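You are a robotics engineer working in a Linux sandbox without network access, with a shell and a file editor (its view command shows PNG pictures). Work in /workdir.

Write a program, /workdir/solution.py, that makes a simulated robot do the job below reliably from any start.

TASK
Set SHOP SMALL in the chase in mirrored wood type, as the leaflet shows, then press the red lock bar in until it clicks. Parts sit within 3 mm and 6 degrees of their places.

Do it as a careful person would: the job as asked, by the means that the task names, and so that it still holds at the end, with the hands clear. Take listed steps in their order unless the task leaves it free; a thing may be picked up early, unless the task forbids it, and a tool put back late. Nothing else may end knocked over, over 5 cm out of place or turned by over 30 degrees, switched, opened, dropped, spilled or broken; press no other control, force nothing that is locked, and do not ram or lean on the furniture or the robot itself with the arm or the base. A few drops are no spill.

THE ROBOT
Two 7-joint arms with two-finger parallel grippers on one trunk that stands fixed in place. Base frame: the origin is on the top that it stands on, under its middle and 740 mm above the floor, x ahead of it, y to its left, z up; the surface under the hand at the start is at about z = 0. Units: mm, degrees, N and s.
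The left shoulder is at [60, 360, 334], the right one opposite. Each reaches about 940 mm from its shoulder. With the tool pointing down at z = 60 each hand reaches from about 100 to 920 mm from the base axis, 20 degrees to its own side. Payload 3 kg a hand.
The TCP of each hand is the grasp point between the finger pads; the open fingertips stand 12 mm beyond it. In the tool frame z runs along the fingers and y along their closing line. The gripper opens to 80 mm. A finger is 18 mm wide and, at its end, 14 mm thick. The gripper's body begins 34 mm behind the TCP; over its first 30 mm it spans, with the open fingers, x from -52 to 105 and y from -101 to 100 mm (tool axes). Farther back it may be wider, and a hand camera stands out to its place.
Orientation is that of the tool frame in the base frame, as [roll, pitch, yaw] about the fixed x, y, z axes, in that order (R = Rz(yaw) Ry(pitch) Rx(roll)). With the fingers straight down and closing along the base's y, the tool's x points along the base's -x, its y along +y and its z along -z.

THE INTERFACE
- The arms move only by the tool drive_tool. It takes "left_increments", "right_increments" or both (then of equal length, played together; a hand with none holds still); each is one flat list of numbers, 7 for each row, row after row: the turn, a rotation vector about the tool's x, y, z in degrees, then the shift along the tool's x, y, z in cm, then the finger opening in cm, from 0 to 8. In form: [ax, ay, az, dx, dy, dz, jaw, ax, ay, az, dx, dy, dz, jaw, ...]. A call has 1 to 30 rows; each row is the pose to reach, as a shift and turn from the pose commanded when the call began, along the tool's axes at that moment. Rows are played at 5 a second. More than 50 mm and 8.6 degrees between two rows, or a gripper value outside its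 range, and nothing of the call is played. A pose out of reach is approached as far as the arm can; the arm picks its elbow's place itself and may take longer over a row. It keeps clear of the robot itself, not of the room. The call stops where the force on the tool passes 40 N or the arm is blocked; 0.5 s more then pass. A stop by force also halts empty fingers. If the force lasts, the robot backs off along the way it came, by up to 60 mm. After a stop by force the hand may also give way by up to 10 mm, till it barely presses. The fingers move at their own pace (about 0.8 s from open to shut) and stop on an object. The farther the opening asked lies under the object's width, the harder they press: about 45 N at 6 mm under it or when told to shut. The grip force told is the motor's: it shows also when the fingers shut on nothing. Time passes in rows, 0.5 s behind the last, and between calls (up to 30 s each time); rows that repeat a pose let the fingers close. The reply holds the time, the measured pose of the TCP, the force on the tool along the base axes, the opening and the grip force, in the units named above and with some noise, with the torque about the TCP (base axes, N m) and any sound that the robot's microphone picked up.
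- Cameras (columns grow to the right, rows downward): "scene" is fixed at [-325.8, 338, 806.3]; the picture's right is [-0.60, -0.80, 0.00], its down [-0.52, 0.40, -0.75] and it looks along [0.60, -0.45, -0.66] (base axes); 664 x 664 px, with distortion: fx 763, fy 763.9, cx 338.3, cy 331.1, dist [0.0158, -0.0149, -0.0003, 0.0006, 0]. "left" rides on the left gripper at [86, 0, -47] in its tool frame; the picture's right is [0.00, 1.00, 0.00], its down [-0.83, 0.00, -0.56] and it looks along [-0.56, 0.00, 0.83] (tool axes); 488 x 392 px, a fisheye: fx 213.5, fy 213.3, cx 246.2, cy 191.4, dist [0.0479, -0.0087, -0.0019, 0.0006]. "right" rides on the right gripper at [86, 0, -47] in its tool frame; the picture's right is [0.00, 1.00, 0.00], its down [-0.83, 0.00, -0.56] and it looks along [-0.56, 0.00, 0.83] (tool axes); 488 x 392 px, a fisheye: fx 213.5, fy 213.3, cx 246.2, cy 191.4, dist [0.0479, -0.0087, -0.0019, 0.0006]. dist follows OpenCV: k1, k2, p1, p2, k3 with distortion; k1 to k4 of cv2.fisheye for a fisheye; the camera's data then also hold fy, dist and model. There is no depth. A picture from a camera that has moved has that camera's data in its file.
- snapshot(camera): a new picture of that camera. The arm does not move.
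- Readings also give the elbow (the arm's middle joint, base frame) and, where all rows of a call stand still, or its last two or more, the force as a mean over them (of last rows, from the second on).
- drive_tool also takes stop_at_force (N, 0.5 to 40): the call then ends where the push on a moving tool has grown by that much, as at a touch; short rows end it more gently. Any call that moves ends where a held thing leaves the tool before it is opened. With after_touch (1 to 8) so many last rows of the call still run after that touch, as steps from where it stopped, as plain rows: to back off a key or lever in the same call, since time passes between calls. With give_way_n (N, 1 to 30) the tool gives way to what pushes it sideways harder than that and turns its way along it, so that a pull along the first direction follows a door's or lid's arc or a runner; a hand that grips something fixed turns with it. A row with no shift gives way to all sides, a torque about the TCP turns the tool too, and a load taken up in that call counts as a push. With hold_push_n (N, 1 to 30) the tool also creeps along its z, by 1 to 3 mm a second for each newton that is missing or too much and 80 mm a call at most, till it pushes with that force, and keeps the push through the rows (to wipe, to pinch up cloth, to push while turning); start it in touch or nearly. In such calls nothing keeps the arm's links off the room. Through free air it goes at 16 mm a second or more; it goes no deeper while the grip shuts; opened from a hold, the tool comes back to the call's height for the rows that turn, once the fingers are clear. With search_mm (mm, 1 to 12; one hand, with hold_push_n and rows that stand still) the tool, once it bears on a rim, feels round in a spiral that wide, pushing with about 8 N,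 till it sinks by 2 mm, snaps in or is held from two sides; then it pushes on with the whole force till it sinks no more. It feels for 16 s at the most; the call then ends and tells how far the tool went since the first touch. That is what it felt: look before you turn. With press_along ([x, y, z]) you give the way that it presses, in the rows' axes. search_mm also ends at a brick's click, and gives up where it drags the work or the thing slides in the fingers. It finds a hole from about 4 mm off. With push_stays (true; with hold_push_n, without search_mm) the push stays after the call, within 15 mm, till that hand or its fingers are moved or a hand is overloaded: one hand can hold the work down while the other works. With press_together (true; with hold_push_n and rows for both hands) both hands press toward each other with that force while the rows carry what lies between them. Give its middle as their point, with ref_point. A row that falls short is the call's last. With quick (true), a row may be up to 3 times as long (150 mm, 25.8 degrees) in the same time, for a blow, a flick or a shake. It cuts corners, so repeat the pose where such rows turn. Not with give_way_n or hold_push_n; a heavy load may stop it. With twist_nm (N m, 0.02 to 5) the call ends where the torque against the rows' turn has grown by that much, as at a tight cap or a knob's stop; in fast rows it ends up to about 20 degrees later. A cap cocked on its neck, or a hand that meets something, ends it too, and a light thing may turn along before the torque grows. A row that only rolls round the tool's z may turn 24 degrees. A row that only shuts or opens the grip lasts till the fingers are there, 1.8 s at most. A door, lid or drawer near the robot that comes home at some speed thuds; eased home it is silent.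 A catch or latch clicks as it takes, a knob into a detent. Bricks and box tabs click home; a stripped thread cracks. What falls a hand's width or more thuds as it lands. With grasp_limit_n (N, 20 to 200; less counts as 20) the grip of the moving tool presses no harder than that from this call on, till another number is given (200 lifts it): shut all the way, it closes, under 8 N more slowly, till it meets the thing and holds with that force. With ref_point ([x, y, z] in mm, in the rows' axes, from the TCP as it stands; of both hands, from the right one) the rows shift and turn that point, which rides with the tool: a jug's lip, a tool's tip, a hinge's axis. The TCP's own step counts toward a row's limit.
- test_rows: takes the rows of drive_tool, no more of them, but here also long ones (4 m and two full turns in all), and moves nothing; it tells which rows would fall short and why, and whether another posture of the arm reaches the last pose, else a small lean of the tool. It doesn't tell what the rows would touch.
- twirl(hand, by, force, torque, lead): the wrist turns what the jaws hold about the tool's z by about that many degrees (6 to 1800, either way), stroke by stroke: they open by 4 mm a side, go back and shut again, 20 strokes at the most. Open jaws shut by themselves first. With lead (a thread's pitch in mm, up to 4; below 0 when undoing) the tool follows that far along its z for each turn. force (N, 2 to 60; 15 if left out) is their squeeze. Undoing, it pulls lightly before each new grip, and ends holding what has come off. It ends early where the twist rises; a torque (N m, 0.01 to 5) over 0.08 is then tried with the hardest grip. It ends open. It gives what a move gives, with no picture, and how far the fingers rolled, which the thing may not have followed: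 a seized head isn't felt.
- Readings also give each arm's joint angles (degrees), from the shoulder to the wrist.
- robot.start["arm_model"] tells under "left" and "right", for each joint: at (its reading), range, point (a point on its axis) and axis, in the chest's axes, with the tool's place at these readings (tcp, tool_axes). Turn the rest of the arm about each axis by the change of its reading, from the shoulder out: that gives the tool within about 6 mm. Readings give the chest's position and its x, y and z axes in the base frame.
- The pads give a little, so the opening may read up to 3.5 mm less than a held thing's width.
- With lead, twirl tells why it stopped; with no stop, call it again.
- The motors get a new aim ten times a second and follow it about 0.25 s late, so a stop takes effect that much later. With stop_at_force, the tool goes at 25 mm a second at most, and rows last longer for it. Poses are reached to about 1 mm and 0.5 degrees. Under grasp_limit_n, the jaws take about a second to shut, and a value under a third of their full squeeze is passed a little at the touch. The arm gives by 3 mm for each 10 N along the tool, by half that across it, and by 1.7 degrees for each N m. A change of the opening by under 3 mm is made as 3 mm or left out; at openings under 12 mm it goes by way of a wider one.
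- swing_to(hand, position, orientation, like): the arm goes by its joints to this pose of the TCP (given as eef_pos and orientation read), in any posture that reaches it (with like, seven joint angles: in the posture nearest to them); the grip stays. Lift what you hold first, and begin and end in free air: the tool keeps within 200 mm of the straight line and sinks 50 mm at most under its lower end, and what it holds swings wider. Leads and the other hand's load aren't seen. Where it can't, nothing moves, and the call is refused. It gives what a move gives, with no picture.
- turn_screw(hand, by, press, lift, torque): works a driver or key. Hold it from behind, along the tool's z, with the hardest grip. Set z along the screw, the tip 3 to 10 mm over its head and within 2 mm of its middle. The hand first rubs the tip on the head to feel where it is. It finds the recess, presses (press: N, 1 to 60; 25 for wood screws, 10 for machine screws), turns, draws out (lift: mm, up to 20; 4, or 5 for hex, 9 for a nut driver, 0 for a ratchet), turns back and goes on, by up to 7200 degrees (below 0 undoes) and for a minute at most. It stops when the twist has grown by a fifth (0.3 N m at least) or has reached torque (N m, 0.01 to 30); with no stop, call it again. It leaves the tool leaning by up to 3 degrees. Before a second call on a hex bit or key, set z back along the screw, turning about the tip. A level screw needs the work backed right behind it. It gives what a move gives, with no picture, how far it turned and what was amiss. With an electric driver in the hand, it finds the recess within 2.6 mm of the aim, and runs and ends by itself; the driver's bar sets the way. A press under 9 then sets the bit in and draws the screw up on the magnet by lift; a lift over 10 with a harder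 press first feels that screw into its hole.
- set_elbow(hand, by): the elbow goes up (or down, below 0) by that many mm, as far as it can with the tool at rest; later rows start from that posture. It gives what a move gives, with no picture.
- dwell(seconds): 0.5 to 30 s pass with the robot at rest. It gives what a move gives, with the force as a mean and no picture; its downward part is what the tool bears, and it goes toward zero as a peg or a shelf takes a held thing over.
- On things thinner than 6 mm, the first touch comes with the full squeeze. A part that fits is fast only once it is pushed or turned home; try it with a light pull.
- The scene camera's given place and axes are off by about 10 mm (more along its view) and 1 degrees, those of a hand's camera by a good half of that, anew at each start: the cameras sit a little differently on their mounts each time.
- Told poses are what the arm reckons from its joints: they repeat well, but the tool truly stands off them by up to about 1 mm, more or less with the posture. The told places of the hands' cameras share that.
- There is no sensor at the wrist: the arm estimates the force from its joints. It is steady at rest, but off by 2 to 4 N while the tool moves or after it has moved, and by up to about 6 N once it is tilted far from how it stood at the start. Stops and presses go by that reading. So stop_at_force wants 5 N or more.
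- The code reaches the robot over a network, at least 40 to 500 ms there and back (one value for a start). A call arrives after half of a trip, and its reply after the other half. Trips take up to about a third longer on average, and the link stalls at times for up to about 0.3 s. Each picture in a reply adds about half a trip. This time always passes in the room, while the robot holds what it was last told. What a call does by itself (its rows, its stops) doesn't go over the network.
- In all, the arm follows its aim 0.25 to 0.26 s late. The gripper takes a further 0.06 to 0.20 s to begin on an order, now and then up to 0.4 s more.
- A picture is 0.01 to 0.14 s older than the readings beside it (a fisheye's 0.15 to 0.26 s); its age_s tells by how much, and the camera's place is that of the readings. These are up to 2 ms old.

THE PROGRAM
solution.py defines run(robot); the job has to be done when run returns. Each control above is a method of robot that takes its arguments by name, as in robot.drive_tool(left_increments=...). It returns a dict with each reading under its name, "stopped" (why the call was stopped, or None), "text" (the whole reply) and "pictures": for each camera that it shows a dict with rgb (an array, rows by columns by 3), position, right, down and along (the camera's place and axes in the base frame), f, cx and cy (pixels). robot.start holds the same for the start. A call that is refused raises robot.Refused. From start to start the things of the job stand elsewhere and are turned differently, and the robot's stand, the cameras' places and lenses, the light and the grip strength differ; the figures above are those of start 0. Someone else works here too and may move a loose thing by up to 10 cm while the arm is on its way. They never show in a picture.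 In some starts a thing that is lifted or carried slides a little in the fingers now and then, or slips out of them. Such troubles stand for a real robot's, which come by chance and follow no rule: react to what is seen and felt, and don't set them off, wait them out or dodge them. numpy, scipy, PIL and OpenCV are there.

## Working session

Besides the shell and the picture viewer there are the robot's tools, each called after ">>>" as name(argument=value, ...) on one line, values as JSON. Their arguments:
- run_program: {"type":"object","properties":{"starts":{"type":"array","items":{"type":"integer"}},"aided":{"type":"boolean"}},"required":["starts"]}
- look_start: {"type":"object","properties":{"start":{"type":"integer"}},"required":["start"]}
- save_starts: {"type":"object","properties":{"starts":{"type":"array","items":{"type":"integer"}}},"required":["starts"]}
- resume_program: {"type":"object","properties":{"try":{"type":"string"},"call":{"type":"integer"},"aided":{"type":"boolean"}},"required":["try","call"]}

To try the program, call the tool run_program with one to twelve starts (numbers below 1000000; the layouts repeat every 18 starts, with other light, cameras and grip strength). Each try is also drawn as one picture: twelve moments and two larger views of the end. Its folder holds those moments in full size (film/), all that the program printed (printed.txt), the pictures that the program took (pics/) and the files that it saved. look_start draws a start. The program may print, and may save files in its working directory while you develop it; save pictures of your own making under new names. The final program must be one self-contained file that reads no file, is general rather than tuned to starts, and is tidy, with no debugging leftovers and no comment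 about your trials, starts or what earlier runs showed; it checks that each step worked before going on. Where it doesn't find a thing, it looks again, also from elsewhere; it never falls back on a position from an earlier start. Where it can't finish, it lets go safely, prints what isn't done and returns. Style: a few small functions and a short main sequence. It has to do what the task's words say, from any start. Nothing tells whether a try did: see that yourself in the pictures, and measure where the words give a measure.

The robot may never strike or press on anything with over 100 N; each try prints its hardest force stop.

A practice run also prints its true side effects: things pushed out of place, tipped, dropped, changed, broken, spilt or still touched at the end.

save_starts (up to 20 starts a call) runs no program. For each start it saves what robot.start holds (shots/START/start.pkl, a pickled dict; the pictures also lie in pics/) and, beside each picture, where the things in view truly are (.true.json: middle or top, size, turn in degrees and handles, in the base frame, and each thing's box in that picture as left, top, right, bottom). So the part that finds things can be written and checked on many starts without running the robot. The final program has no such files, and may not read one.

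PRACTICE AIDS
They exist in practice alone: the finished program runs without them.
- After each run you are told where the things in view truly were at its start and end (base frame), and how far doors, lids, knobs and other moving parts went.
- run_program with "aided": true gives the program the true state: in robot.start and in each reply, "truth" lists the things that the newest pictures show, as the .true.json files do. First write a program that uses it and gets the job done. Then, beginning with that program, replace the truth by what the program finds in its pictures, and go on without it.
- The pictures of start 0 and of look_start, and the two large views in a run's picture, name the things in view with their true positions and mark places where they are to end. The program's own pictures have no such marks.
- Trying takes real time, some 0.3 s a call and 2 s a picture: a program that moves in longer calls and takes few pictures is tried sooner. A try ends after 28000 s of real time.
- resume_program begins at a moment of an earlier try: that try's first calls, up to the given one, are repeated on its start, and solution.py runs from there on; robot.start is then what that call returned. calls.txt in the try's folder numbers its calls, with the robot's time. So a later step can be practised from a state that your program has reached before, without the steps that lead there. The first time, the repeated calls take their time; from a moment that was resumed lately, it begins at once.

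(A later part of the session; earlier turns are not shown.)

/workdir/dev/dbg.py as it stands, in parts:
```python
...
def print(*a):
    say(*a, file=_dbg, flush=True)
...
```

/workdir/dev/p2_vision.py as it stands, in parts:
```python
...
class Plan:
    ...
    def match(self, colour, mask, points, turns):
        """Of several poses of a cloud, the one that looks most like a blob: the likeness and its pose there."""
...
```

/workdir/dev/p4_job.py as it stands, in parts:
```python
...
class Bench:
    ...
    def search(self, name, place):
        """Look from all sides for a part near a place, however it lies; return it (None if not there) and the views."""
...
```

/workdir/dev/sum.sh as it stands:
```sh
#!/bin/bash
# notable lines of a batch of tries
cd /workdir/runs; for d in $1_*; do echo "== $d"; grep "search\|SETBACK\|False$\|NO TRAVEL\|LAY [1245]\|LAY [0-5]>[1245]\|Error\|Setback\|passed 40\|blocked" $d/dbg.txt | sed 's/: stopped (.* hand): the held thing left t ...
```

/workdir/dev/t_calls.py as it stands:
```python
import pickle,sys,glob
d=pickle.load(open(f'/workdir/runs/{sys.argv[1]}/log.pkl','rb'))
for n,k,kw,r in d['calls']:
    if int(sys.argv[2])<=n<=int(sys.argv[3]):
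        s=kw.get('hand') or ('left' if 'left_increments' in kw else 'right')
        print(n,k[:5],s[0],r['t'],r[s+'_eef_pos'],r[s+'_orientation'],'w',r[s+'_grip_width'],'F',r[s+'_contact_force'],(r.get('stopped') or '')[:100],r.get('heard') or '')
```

```bash
cd /workdir/dev; ./sum.sh 030; grep -n "force on the tool passed\|over 40\|N" ../runs/030_start19/dbg.txt | grep -v "take\|True" | head
```

```text
== 030_start18
== 030_start19
== 030_start20
SETBACK the left arm didn't arrive DROP 365
#381 search bar [314.5 -58.7 100.1] 4 v 52 bar(258.9,-120.4,19.1 y-5.6 r0 s0.96) rest 3 true [([259.0, -121.0, 19.0], -6.0, 91)]
== 030_start21
#176 search block [ 480.6 -306.1   21. ] 4 v 25 block(515.8,-383.7,9.0 y-121.8 r300 s0.96) rest 0 true [([515.0, -383.0, 9.0], -122.0, 0)]
#194 search block [ 515.8 -383.7    9. ] 4 v 30 block(515.6,-383.4,9.0 y58.2 r300 s0.88) rest 0 true [([515.0, -383.0, 9.0], -122.0, 0)]
#212 search block [ 515.6 -383.4    9. ] 4 v 35 block(515.6,-383.3,9.0 y58.3 r300 s0.82) rest 0 true [([515.0, -383.0, 9.0], -122.0, 0)]
#230 search block [ 515.6 -383.3    9. ] 4 v 40 block(515.6,-383.3,9.0 y58.2 r300 s0.84) rest 0 true [([515.0, -383.0, 9.0], -122.0, 0)]
#248 search block [ 515.6 -383.3    9. ] 4 v 45 block(515.5,-383.4,9.0 y58.5 r300 s0.83) rest 0 true [([515.0, -383.0, 9.0], -122.0, 0)]
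#266 search block [ 515.5 -383.4    9. ] 4 v 50 block(515.7,-383.3,9.0 y58.3 r300 s0.86) rest 0 true [([515.0, -383.0, 9.0], -122.0, 0)]
#284 search block [ 515.7 -383.3    9. ] 4 v 55 block(515.8,-383.4,9.0 y58.3 r300 s0.83) rest 0 true [([515.0, -383.0, 9.0], -122.0, 0)]
#302 search block [ 515.8 -383.4    9. ] 4 v 60 block(515.6,-383.2,9.0 y58.0 r300 s0.89) rest 0 true [([515.0, -383.0, 9.0], -122.0, 0)]
#320 search block [ 515.6 -383.2    9. ] 4 v 65 block(515.6,-383.4,9.0 y58.1 r300 s0.87) rest 0 true [([515.0, -383.0, 9.0], -122.0, 0)]
#338 search block [ 515.6 -383.4    9. ] 4 v 70 block(515.5,-383.5,9.0 y58.3 r300 s0.86) rest 0 true [([515.0, -383.0, 9.0], -122.0, 0)]
#356 search block [ 515.5 -383.5    9. ] 4 v 75 block(515.5,-383.4,9.0 y58.3 r300 s0.87) rest 0 true [([515.0, -383.0, 9.0], -122.0, 0)]
    raise Setback(f'there is no way to grip the {name}')
<run_path>.Setback: there is no way to grip the block
== 030_start22
== 030_start23
SETBACK the left arm didn't arrive DROP 139
#155 search P [225.4   6.8  99.6] 4 v 20 P(215.1,8.9,11.5 y138.3 r300 s0.93) rest 0 true [([216.0, 9.0, 12.0], 137.0, 0)]
SETBACK the bar met something on its way in 390
#410 search bar [ 292.7 -235.1  100.5] 4 v 56 bar(293.8,-238.0,18.0 y135.3 r300 s0.92) rest 0 true [([294.0, -237.0, 18.0], -45.0, 0)]
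== 030_start24
== 030_start25
== 030_start26
SETBACK the right arm didn't arrive DROP 80
#94 search H [362.1  86.  100.2] 4 v 14 H(353.1,113.4,11.5 y-15.8 r300 s0.98) rest 0 true [([353.0, 113.0, 12.0], -16.0, 0)]
#251 search strip [ 192.9 -439.6    5. ] 4 v 37 strip(197.0,-436.2,9.0 y-69.9 r300 s0.96) rest 0 true [([197.0, -436.0, 9.0], 110.0, 0)]
SETBACK the left arm didn't arrive DROP 441
#457 search L [403.4 137.   99.9] 4 v 67 L(415.3,178.2,11.5 y-90.4 r300 s0.97) rest 0 true [([415.0, 179.0, 12.0], -91.0, 0)]
SETBACK the L met something on its way in 486
#505 search L [ 201.7 -117.2  100.5] 4 v 75 L(213.6,-112.6,11.5 y-154.2 r300 s0.99) rest 0 true [([298.0, -51.0, 18.0], -73.0, 0), ([214.0, -112.0, 12.0], -154.0, 0)]
set L [0. 0. 0.] 0.00 False
set L [-0.6  2.8  0.1] 0.23 False
set L [ 0.  0. -0.] 0.00 False
SETBACK the L met something on its way in 517
#537 search L [ 214.2 -112.    99.6] 4 v 81 L(213.9,-112.7,11.5 y-155.1 r300 s0.99) rest 0 true [([298.0, -52.0, 18.0], -73.0, 0), ([214.0, -113.0, 12.0], -155.0, 0)]
set L [-1.5 -0.5 -0.2] 0.17 False
set L [-0.2  2.3 -0.9] 0.27 False
set L [0. 0. 0.] 0.00 False
SETBACK the L met something on its way in 553
#576 search L [ 213.6 -112.   100.5] 4 v 87 L(214.0,-112.9,11.5 y-155.2 r300 s1.00) rest 0 true [([298.0, -53.0, 18.0], -73.0, 0), ([214.0, -113.0, 12.0], -155.0, 0)]
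set L [-0.  0.  0.] 0.00 False
set L [-0.3  3.3  0.6] 0.30 False
SETBACK the L met something on its way in 588
#608 search L [ 213.2 -112.8   99.5] 4 v 93 L(213.9,-113.6,11.5 y-154.9 r300 s1.00) rest 0 true [([299.0, -53.0, 18.0], -73.0, 0), ([214.0, -113.0, 12.0], -155.0, 0)]
set L [-1.4  2.8 -0.2] 0.20 False
set L [-0.3  3.3  0.5] 0.37 False
SETBACK the L met something on its way in 624
#647 search L [ 214.5 -112.5   99.5] 4 v 99 L(214.4,-113.5,11.5 y-154.7 r300 s0.99) rest 0 true [([299.0, -54.0, 18.0], -72.0, 0), ([214.0, -113.0, 12.0], -155.0, 0)]
set L [-1.  -0.1 -0.2] 0.17 False
set L [-0.3  3.  -0.6] 0.27 False
set L [ 0.4 -0.5  0.8] 0.27 False
SETBACK the L met something on its way in 670
#697 search L [ 213.1 -113.3  100.4] 4 v 105 L(214.0,-113.5,11.5 y-155.0 r300 s0.99) rest 0 true [([298.0, -54.0, 18.0], -72.0, 0), ([214.0, -113.0, 12.0], -155.0, 0)]
set L [-1.2  2.  -0.3] 0.20 False
set L [0.3 2.6 0. ] 0.30 False
SETBACK the L met something on its way in 715
#744 search L [ 214.2 -114.    99.9] 4 v 111 L(215.3,-112.7,11.5 y-156.3 r300 s0.97) rest 0 true [([298.0, -54.0, 18.0], -72.0, 0), ([215.0, -113.0, 12.0], -156.0, 0)]
set L [-1.   2.1 -0.5] 0.27 False
set L [-0.1 -0.8  0.8] 0.23 False
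SETBACK the L met something on its way in 765
#792 search L [ 214.2 -113.2  100.2] 4 v 117 L(213.8,-113.6,11.5 y-157.3 r300 s0.99) rest 0 true [([299.0, -54.0, 18.0], -72.0, 0), ([214.0, -114.0, 12.0], -157.0, 0)]
set L [-0.3  2.7 -0.4] 0.20 False
set L [-1.6  2.6 -0.1] 0.33 False
set L [0. 0. 0.] 0.00 False
SETBACK the L slipped out 800
#822 search L [ 213.7 -114.2   99.5] 4 v 122 L(223.0,-110.0,12.3 y-166.1 r0 s0.86) rest 2 true [([299.0, -54.0, 18.0], -72.0, 0), ([223.0, -110.0, 13.0], -165.0, 68)]
set L [-0.4  0.   0. ] 0.17 False
set L [-0.6  2.7 -0.3] 0.30 False
#830 take L(223.0,-110.0,12.3 y-166.1 r0 s0.86) left 2.0 lean 11 0 0 LAY 2>0 [273.3 107.1   3.7] w42
SETBACK the L met something on its way in 858
#876 search L [272.2 106.9  99.8] 4 v 130 L(272.9,106.7,11.5 y-45.4 r300 s0.99) rest 0 true [([299.0, -55.0, 18.0], -73.0, 0), ([273.0, 107.0, 12.0], -45.0, 0)]
set L [-4.3  1.  -0.2] 0.50 False
set L [-4.3 -1.2 -0.8] 0.57 False
#890 search L [296.3 -65.5  17.5] 4 v 134 L(298.9,-55.4,17.2 y-73.1 r0 s0.88) rest 0 true [([299.0, -55.0, 18.0], -73.0, 0), ([273.0, 107.0, 12.0], -45.0, 0)]
#951 search L [272.9 106.7  11.5] 4 v 144 L(362.7,131.4,11.5 y-51.8 r300 s0.99) rest 0 true [([296.0, -65.0, 18.0], -90.0, 0), ([363.0, 132.0, 12.0], -51.0, 0)]
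SETBACK the right arm didn't arrive DROP 1025
#1042 search bar [300.7 184.2  99.9] 4 v 156 bar(279.9,106.9,10.0 y-21.2 r0 s0.97) rest 3 true [([280.0, 107.0, 10.0], 159.0, 90)]
== 030_start27
== 030_start28
SETBACK the S slipped out 222
#238 search S [350.6 198.  100.2] 4 v 35 None true []
#251 search S [350.6 198.  100.2] 4 v 39 None true []
#360 search S [310 105] 4 v 65 S(344.9,-53.1,17.4 y-91.9 r0 s0.78) rest 0 true [([345.0, -53.0, 18.0], -92.0, 0), ([416.0, -54.0, 18.0], 90.0, 0)]
SETBACK the M slipped out 404
#421 search M [461.6 380.8 100.4] 4 v 75 M(456.7,376.7,11.5 y94.6 r300 s0.96) rest 0 true [([457.0, 376.0, 12.0], 94.0, 0)]
NO TRAVEL the right hand fell short
NO TRAVEL the left hand fell short
== 030_start29
    raise Setback("the chase or the leaflet can't be found")
<run_path>.Setback: the chase or the leaflet can't be found
85:   #437 t=760 drive_tool stopped in row 10 (right hand): the force on the tool passed its limit at 52 N (the readin snap
```

```bash
cd /workdir/dev; R=../runs; tail -8 $R/030_start19/dbg.txt | cut -c1-250; echo; sed -n '/#457 search/,/#505 search/p' $R/030_start26/dbg.txt | cut -c1-200; grep -n "passed its limit" $R/030_start26/dbg.txt; grep -B8 "SETBACK the left arm didn't arrive.* 441" $R/030_start26/dbg.txt | cut -c1-160; echo; grep -B6 "S slipped out 222" $R/030_start28/dbg.txt | cut -c1-200;  python t_calls.py 030_start28 215 228;  echo; grep -B6 "bar met" $R/030_start23/dbg.txt | cut -c1-200
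```

```text
held bar [-0.5  0.5  1.3 -0.2 -1.3  0.3] 1.00
#418 take bar(320.7,166.0,18.2 y-134.8 r172 s1.00) right -1.6 lean 1 0 0 SET w12
held bar [-2.2  0.3  0.4 -0.1  0.4 -0.2] 0.73
    [ 0  0 -2] -> [0.1 0.  1.9] [-0.7, -1.5, 4.2]
set bar [-1.5 -0.2 -0.3] 0.80 True
   #437 t=760 drive_tool stopped in row 10 (right hand): the force on the tool passed its limit at 52 N (the readin snap
pressed 15 0.44164900534391904 [False, True]
set bar [-0.2  0.  -0.3] 0.81 True

#457 search L [403.4 137.   99.9] 4 views from 67 L(415.3,178.2,11.5 y-90.4 r300 s0.97) rest 0 true [([415.0, 179.0, 12.0], -91.0, 0)]
#460 take L(415.2,179.1,11.5 y-90.5 r166 s1.00) left -0.7 lean 0 0 0 LAY 0>0 [ 179.7 -129.7    0. ] w20
held L [-0.9  0.2  0.4  0.  -0.   0.3] 0.43
#474 take L(178.7,-129.5,11.5 y179.8 r168 s1.00) left -1.8 lean 0 0 0 SET w42
held L [ 0.9  0.8  0.1 -0.  -3.3 -0.1] 0.74
    [-6  0 13] -> [-6.2 -0.3 12.8] [0.2, -0.2, -1.9]
    [ 3  0 13] -> [ 1.8 -0.1 13.1] [0.1, 5.5, -0.7]
    [ 1.8  0.  -2. ] -> [1.4 0.2 8.4] [-2.3, 4.1, -0.6]
SETBACK the L met something on its way in 486
   #489 t=890 swing_to stopped (left hand): the held thing left the tool; the commanded pose is now the measured  None
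#505 search L [ 201.7 -117.2  100.5] 4 views from 75 L(213.6,-112.6,11.5 y-154.2 r300 s0.99) rest 0 true [([298.0, -51.0, 18.0], -73.0, 0), ([214.0, -112.0, 12.0], -154.0, 0)]
219:   #1084 t=1999 drive_tool stopped in row 10 (right hand): the force on the tool passed its limit at 69 N (the readin snap
#416 take L(179.9,-130.6,11.5 y89.4 r195 s0.93) left -1.4 lean 0 0 0 SET w42
held L [-1.5  0.5  0.7  0.  -3.  -0.5] 0.68
    [-6  0  3] -> [-6.3 -0.2  2.9] [-2.4, 2.1, -1.0]
    [3 0 3] -> [ 0.7 -0.4  2.8] [-3.7, 3.1, 0.0]
    [ 0.7  0.  -2. ] -> [ 0.7 -0.3  0.6] [-4.1, 2.0, -0.4]
set L [-0.2 -0.4 -0.2] 1.00 True
#436 take L(417.1,211.5,11.5 y-84.7 r165 s1.00) left -0.6 lean 0 0 0 LAY 0>0 [ 179.7 -129.7    0. ] w20
   #441 t=800 swing_to stopped (left hand): the held thing left the tool; the commanded pose is now the measured  None
SETBACK the left arm didn't arrive: stopped (left hand): the held thing left the tool; the commanded pose is now the measured one 441

set strip [-0.6  0.  -0. ] 0.86 True
  pushed [ 1.   0.3  0.2 -0.2  0.2 -0. ] [-4.2, 0.2, -0.3]
set strip [-0.8 -1.1 -0.1] 0.54 True
#212 take S(350.1,198.6,11.5 y38.0 r209 s0.89) right -1.8 lean 0 0 0 SET w42
held S [-0.5  0.  -0.2  0.1 -2.2 -0.5] 0.71
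   #222 t=378 drive_tool stopped in row 6 (right hand): the held thing left the tool; the commanded pose is now the None
SETBACK the S slipped out 222
215 drive r 368.9 [350.0, 198.2, 23.3] [180.0, 0.0, -142.3] w 41.2 F [1.5, 0.3, 1.5]  
216 drive r 370.3 [349.9, 198.7, 63.9] [180.0, 0.0, -141.8] w 41.2 F [0.6, 0.0, 1.2]  
217 swing r 372.0 [369.6, 73.3, 64.1] [179.8, -0.1, -116.2] w 41.2 F [0.7, 1.4, 0.7]  
218 swing r 373.6 [347.1, -53.8, 63.7] [-179.8, 0.0, -90.0] w 41.2 F [0.4, 1.1, -0.4]  
219 drive r 374.6 [347.2, -53.7, 63.6] [-179.8, 0.0, -90.1] w 41.2 F [0.4, 1.1, -0.4]  
221 drive r 376.2 [345.9, -48.4, 57.3] [179.6, -2.2, -90.3] w 41.2 F [-0.4, 0.4, 2.1]  
222 drive r 377.6 [346.4, -48.6, 44.7] [179.6, -2.3, -90.8] w 18.8 F [1.0, 1.4, 1.7] stopped in row 6 (right hand): the held thing left the tool; the commanded pose is now the measured  
223 drive r 379.0 [346.1, -48.9, 84.8] [179.6, -2.2, -90.8] w 0.0 F [0.0, 1.1, -0.6]  
224 swing r 380.6 [367.0, 76.6, 77.6] [-179.5, -1.2, -116.6] w 0.0 F [0.4, -0.4, 0.4]  
225 swing r 382.3 [350.5, 198.4, 63.9] [-179.8, 0.2, -141.9] w 0.0 F [0.1, 0.0, -0.2]  
226 drive r 383.7 [350.6, 198.0, 100.2] [-179.8, 0.2, -141.8] w 0.0 F [1.1, 1.8, 1.3]  
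227 swing r 385.4 [351.2, 198.0, 120.1] [179.9, 0.0, -180.0] w 0.0 F [-0.2, 0.6, 0.9]  
228 drive r 387.8 [351.1, 198.0, 119.9] [179.9, 0.0, -179.9] w 79.5 F [-0.2, 0.7, 0.9]  

set L [-1.5 -0.3  0.2] 1.00 True
#360 take bar(332.4,-166.2,10.3 y101.7 r292 s0.95) right 3.2 lean 22 0 0 LAY 3>0 [ 291.1 -238.6    1.7] w50
held bar [-1.5  0.5  1.4 -0.2  2.8  0.1] 0.83
#380 take bar(292.3,-235.9,18.3 y135.3 r186 s0.95) left -1.8 lean 2 0 0 SET w12
held bar [ 1.   0.1 -0.2 -0.3  0.3  0.5] 0.79
    [ 0  0 -2] -> [0.1 0.1 8.7] [1.9, -1.2, -1.2]
SETBACK the bar met something on its way in 390
```

```bash
cd /workdir/dev; cat > t_a.py <<'E'
import glob,re,numpy as np,collections
np.set_printoptions(suppress=True,precision=1,linewidth=170)
D=collections.defaultdict(list)
num=lambda s:np.array(list(map(float,s.split())))
for f in sorted(glob.glob('/workdir/runs/0[23]*/dbg.txt')):
    if f<'/workdir/runs/028': continue
    L=open(f).read().split('\n')
    for i,l in enumerate(L):
        m=re.match(r'held (\w+) \[(.*)\] ([\d.]+)',l)
        if m and 'SET' in L[i-1]:
            side=re.search(r'left|right',L[i-1])[0]
            tail=[x for x in L[i+1:i+6] if x.startswith('    [')]
            xs=[num(re.search(r'-> \[(.*?)\]',x)[1]) for x in tail[:3]]
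            D[m[1]].append((f.split('/')[3],side,num(m[2]),float(m[3]),xs))
for k,v in D.items():
    H=np.array([r[2] for r in v]); print(k,len(v),'median',np.median(H,0),'std',H.std(0),'min',H.min(0),'max',H.max(0),'sup %.2f'%np.median([r[3] for r in v]))
print()
for k,v in D.items():
    for r in v:
        if abs(r[2][0])>2.2 or abs(r[2][2])>2.2 or abs(r[2][4])>4.5: print(k,r[0],r[1],r[2],r[3],*r[4])
print()
A=np.array([(r[2][0],r[2][4],r[4][1][0],r[4][2][2]) for k,v in D.items() if len(k)==1 for r in v if len(r[4])==3])
print(np.corrcoef(A.T).round(2)*10, A.mean(0),A.std(0))
E
python t_a.py
```

```text
S 66 median [ 0.1  0.1 -0.2  0.  -1.  -0.1] std [0.5 0.3 0.8 0.1 0.8 0.4] min [-1.1 -0.6 -1.  -0.2 -3.  -0.6] max [1.3 0.6 4.1 0.1 0.4 1.5] sup 0.77
H 33 median [ 0.2  0.1 -0.4  0.  -0.1  0.1] std [0.8 0.2 1.1 0.1 0.9 0.2] min [-1.9 -0.3 -1.4 -0.2 -3.8 -0.4] max [1.9 0.6 4.1 0.1 0.5 0.5] sup 0.82
O 33 median [-0.1  0.1  0.   0.  -0.3  0.1] std [0.6 0.2 0.8 0.  0.4 0.2] min [-1.1 -0.3 -1.1 -0.1 -1.2 -0.4] max [1.5 0.7 2.1 0.1 0.5 0.6] sup 0.84
P 32 median [ 0.9  0.1 -0.8  0.  -2.2  0.1] std [0.6 0.3 0.5 0.1 1.  0.4] min [-0.6 -0.5 -1.3 -0.2 -4.2 -0.6] max [2.2 0.6 1.1 0.1 1.2 1.6] sup 0.83
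block 31 median [ 0.6  0.3 -0.9  0.   1.3  0. ] std [1.  0.3 1.1 0.1 1.9 0.3] min [-1.4 -0.4 -1.8 -0.2 -4.6 -0.4] max [3.3 0.7 4.1 0.1 2.9 0.9] sup 0.87
strip 30 median [ 1.2  0.1 -0.4  0.  -0.2  0.1] std [0.6 0.2 0.5 0.  0.5 0.4] min [-0.1 -0.5 -1.1 -0.1 -2.1 -0.3] max [2.6 0.4 0.9 0.1 0.3 2.1] sup 0.92
M 30 median [-0.3  0.   0.   0.  -0.4  0.1] std [0.6 0.3 0.5 0.1 0.6 0.4] min [-1.7 -0.6 -1.5 -0.1 -1.7 -0.8] max [1.3 0.7 1.  0.1 0.5 0.5] sup 0.69
A 30 median [-0.4  0.2  0.   0.  -0.5  0. ] std [0.7 0.3 1.1 0.1 0.5 0.3] min [-2.7 -0.4 -1.3 -0.1 -2.2 -0.4] max [0.7 0.7 4.8 0.1 0.3 0.8] sup 0.71
L 68 median [ 0.8  0.2 -0.5  0.  -2.3  0.1] std [1.  0.3 0.8 0.1 1.2 0.3] min [-1.9 -0.5 -2.1 -0.1 -4.2 -0.5] max [2.3 0.8 2.4 0.1 0.8 0.9] sup 0.85
bar 27 median [-0.9  0.2  0.   0.   0.3  0.1] std [1.1 0.3 0.9 0.1 0.8 0.5] min [-2.2 -0.4 -2.4 -0.3 -1.1 -0.4] max [2.3 0.7 3.  0.3 2.7 2.2] sup 0.73

S 028_start16 left [-0.7 -0.3  4.1  0.   0.4  0. ] 0.85 [-6.2  0.2  3.2] [-0.6  0.   2.5] [-0.4  0.1  0.9]
H 029_start2 left [ 1.   0.2  3.7 -0.2 -0.4  0.5] 0.86 [-5.5 -1.9  2.9] [-0.3 -2.5  2.8] [-0.1 -2.2  0.6]
H 030_start18 left [-0.8  0.1  4.1  0.  -0.3 -0.1] 0.87 [-5.8 -2.1  3.6] [ 1.  -1.7  2.5] [ 1.  -1.1 -0.3]
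block 029_start0 right [ 2.5  0.5 -0.8 -0.  -4.6 -0.1] 0.9 [-6.1 -2.2 12.7] [ 1.1 -2.  13.6] [ 1.3 -1.7  2.2]
block 029_start13 left [ 2.5  0.5  1.9 -0.  -3.3  0.4] 0.85 [-6.3 -1.9 12.9] [ 0.3 -2.1 12.7] [ 0.1 -2.   2.4]
block 029_start7 right [ 3.3  0.7  4.1 -0.2 -3.6  0.9] 0.82 [-5.1 -2.2 12.1] [ 2.5 -1.9 13.2] [ 3.5 -2.1  1.2]
strip 029_start7 right [ 2.6  0.4  0.8 -0.1 -2.1  2.1] 0.91 [ 0.9 -0.5  2. ] [2.1 0.1 1.3]
A 028_start10 left [-2.7  0.3  0.2  0.  -0.9  0.7] 0.61 [-5.9 -0.1  2.8] [1.9 0.1 2.3] [ 2.  -0.5 -0.4]
A 030_start20 right [-0.4 -0.2  4.8 -0.  -0.8 -0.1] 0.73 [-6.5 -0.4  2.7] [-1.2 -0.2  3.5] [-1.3  0.3 -0.1]
L 028_start5 right [ 2.3  0.4 -0.3  0.  -3.9 -0.1] 0.9 [-5.6 -0.4 12.2] [ 0.1 -0.  13.8] [ 0.1 -0.   1.7]
L 029_start13 left [ 0.2  0.6  2.4 -0.  -0.5  0.6] 0.76 [-6.3  0.1 12.5] [ 1.4  0.5 12.8] [1.2 0.2 0.3]
bar 028_start16 right [-0.7  0.2 -2.4 -0.1  1.5  0.1] 0.68 [0.6 0.1 4.6]
bar 029_start7 right [ 2.3  0.7  3.  -0.2  0.2  2.2] 0.71 [ 1.4 -0.5  1.6]

[[10.  -5.2 -0.3  4.7]
 [-5.2 10.  -1.1 -5. ]
 [-0.3 -1.1 10.  -0.3]
 [ 4.7 -5.  -0.3 10. ]] [ 0.2 -1.1 -0.1  0.8] [0.8 1.2 0.7 0.9]
```

```bash
cd /workdir/dev; ls; wc -l p*.py; cat p1_geometry.py
```

```text
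bak1
base.py
dbg.py
e1.py
e2.py
e3.py
e4.py
e5.py
e6.py
e7.py
e8.py
ed.py
fitchase.py
glyphs.py
kin0.py
lib.py
mk.sh
mock.sh
old_p4.py
old_p5.py
p1_geometry.py
p2_vision.py
p3_arm.py
p4_job.py
p5_main.py
par.sh
sum.sh
t_a.py
t_b.py
t_bar.py
t_bar2.py
t_bar3.py
t_c.py
t_cal.py
t_calls.py
t_close.py
t_d.py
t_drops.py
t_e.py
t_f.py
t_g.py
t_glyph.py
t_held.py
t_held2.py
t_mc.py
t_mock.py
t_plan.py
t_rand.py
t_reg.py
t_s.py
t_s2.py
t_vis.py
t_why.py
vis0.py
x_bar.py
x_drop.py
x_job.py
x_probe.py
x_survey.py
x_swing.py
  252 p1_geometry.py
  378 p2_vision.py
  195 p3_arm.py
  337 p4_job.py
  300 p5_main.py
 1462 total
"""Set SHOP SMALL in the chase in mirrored wood type and press the lock bar home.

The hand cameras find the chase, the leaflet and the parts by fitting their outlines.
Each part is gripped from above, measured against the chase while it hangs over it, lowered
with room to spare and slid home. A part that can't be gripped that way is first laid out anew.
Units are mm, degrees and N; poses are 4 x 4 matrices in the base frame.
"""
import itertools
from contextlib import suppress
from dataclasses import dataclass, replace
from functools import cache

import cv2
import numpy as np
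from numpy.linalg import inv, norm
from scipy.fft import fft2, ifft2
from scipy.optimize import least_squares
from scipy.sparse.csgraph import dijkstra
from scipy.spatial.transform import Rotation


class Setback(Exception):
    """A step didn't work; looking and trying again may help."""


# ------------------------------------------------------------------ geometry

def pose(x=0, y=0, z=0, rx=0, ry=0, rz=0):
    """A shift and a rotation vector as a matrix."""
    return frame((x, y, z), Rotation.from_rotvec([rx, ry, rz], degrees=True))


def frame(place, rotation):
    T = np.eye(4)
    T[:3, :3], T[:3, 3] = rotation.as_matrix(), place
    return T


def offset(T):
    """The shift and the rotation vector of a pose."""
    return np.r_[T[:3, 3], Rotation.from_matrix(T[:3, :3]).as_rotvec(degrees=True)]


def apart(A, B):
    """Distance and angle between two poses."""
    step = offset(inv(A) @ B)
    return norm(step[:3]), norm(step[3:])


def near(A, B, mm=15, degrees=10):
    shift, turn = apart(A, B)
    return shift < mm and turn < degrees


def heading(T):
    return np.degrees(np.arctan2(T[1, 0], T[0, 0]))


def carried(T, points):
    return points @ np.swapaxes(T[..., :3, :3], -1, -2) + T[..., None, :3, 3]


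def unit(v):
    return v / (norm(v, axis=-1, keepdims=True) + 1e-9)


def box(low, high, within=np.eye(4)):
    return within @ pose(*np.add(low, high) / 2), np.subtract(high, low) / 2


def placed(T, boxes, margin=0):
    return [(T @ middle, half + margin) for middle, half in boxes]


def outline(boxes, spacing):
    """Points on the faces of boxes."""
    points = []
    for middle, half in boxes:
        steps = [np.linspace(-1, 1, int(np.ceil(2 * h / spacing)) + 1) for h in half]
        grid = np.array(list(itertools.product(*steps)))
        points.append(carried(middle, grid[abs(grid).max(1) == 1] * half))
    return np.vstack(points)


def distance(points, boxes):
    """Signed distance from each point to the nearest box."""
    least = np.full(points.shape[:-1], np.inf)
    for middle, half in boxes:
        d = abs((points - middle[:3, 3]) @ middle[:3, :3]) - half
        least = np.minimum(least, norm(np.maximum(d, 0), axis=-1) + np.minimum(d.max(-1), 0))
    return least


def hidden(eye, points, boxes):
    """Whether a box stands between the eye and each point."""
    hit = np.zeros(points.shape[:-1], bool)
    for middle, half in boxes:
        start, ray = (eye - middle[:3, 3]) @ middle[:3, :3], (points - eye) @ middle[:3, :3] + 1e-9
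        a, b = (-half - start) / ray, (half - start) / ray
        enter, leave = np.minimum(a, b).max(-1), np.maximum(a, b).min(-1)
        hit |= (enter < leave) & (leave > 0) & (enter < 0.99)
    return hit


# ------------------------------------------------------------------ the things of the job

# Colour weights that are high on a thing and low around it, in a picture where the bench is (1, 1, 1).
DARK, PALE, RED, WHITE, WOOD = (-0.5, -0.5, 0), (0.3, 0.4, 0.3), (1, -1, 0), (0, 0, 0.6), (1, 0, -0.6)

SHOULDER = 19.7    # the height of a letter's wood, on which its black face stands

# The ways in which a part may lie: upright, on its sides, on its ends and upside down.
RESTS = [np.eye(4), pose(ry=90), pose(ry=-90), pose(rx=90), pose(rx=-90), pose(ry=180)]


def rectangle(x, y, middle=0):
    return [(-x, middle - y), (x, middle - y), (x, middle + y), (-x, middle + y)]


def rest_of(T):
    """The number of the rest that is nearest to a pose."""
    return int(np.argmax([rest[2, :3] @ T[2, :3] for rest in RESTS]))


def edges(colour, layers, spacing=2):
    """Samples along the edges of a solid that is given as (height, polygon) layers.

    A row holds a point, the normals of the two faces that meet there, and the colour weights.
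    """
    rings = np.array([[(x, y, z) for x, y in polygon] for z, polygon in layers], float)
    ahead = np.roll(rings, -1, axis=1)
    sides = unit(np.cross((ahead - rings)[:-1], rings[1:] - rings[:-1]))
    cap = np.tile([0, 0, 1.0], (1, rings.shape[1], 1))
    faces = np.concatenate([-cap, sides, cap])
    lines = [(rings, ahead, faces[:-1], faces[1:]), (rings[:-1], rings[1:], np.roll(sides, 1, axis=1), sides)]
    rows = []
    for group in lines:
        for a, b, one, other in zip(*(g.reshape(-1, 3) for g in group)):
            count = int(norm(b - a) / spacing)
            rows += [[*(a + (b - a) * (i + 1) / count), *one, *other, *colour] for i in range(count - 1)]
    return np.array(rows)


def top_face(model, up):
    """Those edge samples that lie round the faces that look up, made to count as seen from any side."""
    rows = np.vstack([model, model[:, np.r_[:3, 6:9, 3:6, 9:12]]])
    rows = rows[rows[:, 3:6] @ up > 0.7]
    rows[:, 6:9] = 0.01 * rows[:, 6:9] - rows[:, 3:6]
    return rows


def prism(polygon, bottom, top):
    return [(bottom, polygon), (top, polygon)]


def cloud(solids, spacing):
    """Points that fill solids; a polygon that lies inside another is a hole."""
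    points = []
    for z in np.arange(0.5, max(s[-1][0] for s in solids), max(spacing, 1.5)):
        sheet = np.zeros((401, 401), np.uint8)
        polygons = [np.int32(np.array(s[-1][1]) / spacing * 16 + 3200) for s in solids if s[0][0] <= z <= s[-1][0]]
        cv2.fillPoly(sheet, polygons, 1, shift=4)
        y, x = np.nonzero(sheet)
        points.append(np.column_stack([(x - 200) * spacing, (y - 200) * spacing, np.full(len(x), z)]))
    return np.vstack(points)


class Kind:
    """What a part looks like and how it is held. Its frame is at the middle of its foot, z up."""

    def __init__(self, colour, solids, boxes, either_way, grip, holds):
        self.colour, self.boxes, self.either_way = colour, boxes, either_way
        self.edges = np.vstack([edges(DARK if colour == 'black' else RED, s) for s in solids])
        self.cloud = cloud(solids, 1.0 if colour == 'black' else 1.5)
        self.skin = outline(boxes, 22)
        self.size = np.ptp(self.skin, axis=0)
        self.grip = grip      # TCP height and width, for setting it in the chase
        self.holds = holds    # point, closing axis and width, for laying it out anew

    def body(self, colour):
        """The edges of the wood under a letter's face."""
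        return edges(colour, prism(rectangle(*self.size[:2] / 2), 0, SHOULDER), 1.5)

    def resting(self, turn):
        """Its pose on the bench at the origin, turned in this way."""
        skin = carried(turn, self.skin)
        return pose(*-(skin.min(0) + skin.max(0))[:2] / 2, -skin[:, 2].min()) @ turn

    def next_rests(self, rest):
        """The rests that are a quarter turn about a closing line nearer to upright than this one."""
        direct = [i for i, R in enumerate(RESTS) for _, axis, _ in self.holds if abs(np.cross(R[2, :3], (0, 0, 1))[axis]) > 0.5]
        return [] if rest == 0 else [0] if rest in direct else sorted(set(direct))


def letter(width, either_way, *strokes):
    holds = [((x, 0, 11), 1, 42) for x in (0, 2 - width / 2, width / 2 - 2)] + [((0, y, 11), 0, width) for y in (0, -16, 16)]
    return Kind('black', [prism(s, SHOULDER, 23) for s in strokes], [box((-width / 2, -21, 0), (width / 2, 21, 23))],
                either_way, (23.5, 42), holds + [((0, 0, 11), 2, 22)])


def spacer(x, y, grip, holds):
    return Kind('brown', [prism(rectangle(x, y), 0, 17)], [box((-x, -y, 0), (x, y, 18))], True, grip, holds)


def twice(half):
    """A polygon from its half, by a half turn."""
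    return half + [(-x, -y) for x, y in half]


def mirrored(half):
    """A polygon from its right half."""
    return half + [(-x, y) for x, y in reversed(half) if x]


KINDS = {
    'S': letter(24, True, twice([(-5, -19), (5, -19), (10.5, -13.5), (10.5, -7.5), (4.5, -7.5), (4.5, -13),
                                 (-4.5, -13), (-4.5, -3), (5, -3), (10.5, 2.5), (10.5, 13.5)])),
    'H': letter(28, True, twice([(-12.5, -19), (-6.5, -19), (-6.5, -3), (6.5, -3), (6.5, -19), (12.5, -19)])),
    'O': letter(26, True, twice([(-6, -19), (6, -19), (11.5, -13.5), (11.5, 13.5)]), rectangle(5.5, 13)[::-1]),
    'P': letter(22, False, [(3.5, -19), (9.5, -19), (9.5, 19), (-4, 19), (-9.5, 13.5), (-9.5, 1), (-4, -4.5),
                            (3.5, -4.5)], rectangle(3.5, 5.75, 7.25)[::-1]),
    'M': letter(35, False, mirrored([(0, -9.5), (10, 7), (10, -19), (16, -19), (16, 19), (9.5, 19), (0, 3)])),
    'A': letter(31, False, mirrored([(5, -9), (7.8, -19), (14, -19), (4.8, 19)]), [(-3, -3), (0, 9), (3, -3)]),
    'L': letter(20, False, [(-8.5, -19), (8.5, -19), (8.5, 19), (2.5, 19), (2.5, -13), (-8.5, -13)]),
    'block': spacer(15, 21, (23.5, 42), [((x, 0, 9), 1, 42) for x in (0, -12, 12)] +
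                    [((0, y, 9), 0, 30) for y in (0, -16, 16)] + [((0, 0, 9), 2, 18)]),
    'strip': spacer(65, 5, (19, 10), [((x, 0, 9), 1, 10) for x in (0, -50, 50)] +
                    [((x, 0, 9), 2, 18) for x in (0, -50, 50)]),
    'bar': Kind('red', [[(0.2, rectangle(63, 6.7)), (6, rectangle(65.2, 9.7)), (14.7, rectangle(65.2, 9.7))],
                        prism(rectangle(24.5, 5.4), 14.7, 35.7)],
                [box((-63, -8, 0), (63, 8, 7)), box((-65, -10, 7), (65, 10, 15)), box((-25, -6, 15), (25, 6, 36))],
                True, (37.5, 12), [((0, 0, 28), 0, 50), ((-48, 0, 7.5), 2, 15), ((48, 0, 7.5), 2, 15)]),
}

# The chase's frame is on the bench under the middle of its opening, y away from the lock bar.
BED, RIM, HALF_WIDTH, HALF_DEPTH = 6.0, 16.0, 65.6, 57.6
OUTSIDE, OPENING, LABEL = rectangle(83.6, 75.6), rectangle(HALF_WIDTH, HALF_DEPTH), rectangle(45.1, 6.7, -66.5)
CHASE_EDGES = np.vstack([edges(DARK, prism(OUTSIDE, BED, RIM), 6), edges(DARK, prism(OPENING[::-1], BED, RIM), 6),
                         edges(RED, prism(LABEL, RIM, RIM + 0.1), 4),
                         edges(RED, prism(rectangle(59.9, 3.7, -47.2), BED, BED + 0.1), 4)])
CHASE_CLOUD = cloud([prism(p, RIM - 4, RIM) for p in (OUTSIDE, OPENING, LABEL)], 3.0)
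CHASE_WALLS = [box((-84, y, 0), (84, y + 18.4, RIM)) for y in (-76, HALF_DEPTH)] + \
              [box((x, -76, 0), (x + 18.4, 76, RIM)) for x in (-84, HALF_WIDTH)]
CHASE_PLATE = [box((-100, -93, 0), (100, 93, BED)), box((-120, -12, 0), (120, 12, BED))]

# The leaflet's frame is under the middle of its lower edge, y away from the reader.
SHEET = pose(rx=63)
LEAFLET_EDGES = edges(WHITE, prism(rectangle(210, 148.5, 148.5), -0.1, 0), 12)
LEAFLET_BOXES = [box((-210, 0, -6), (210, 297, 0), SHEET), box((-210, 0, 0), (210, 193, 4)),
                 box((-160, 100, 0), (160, 193, 200))]
```

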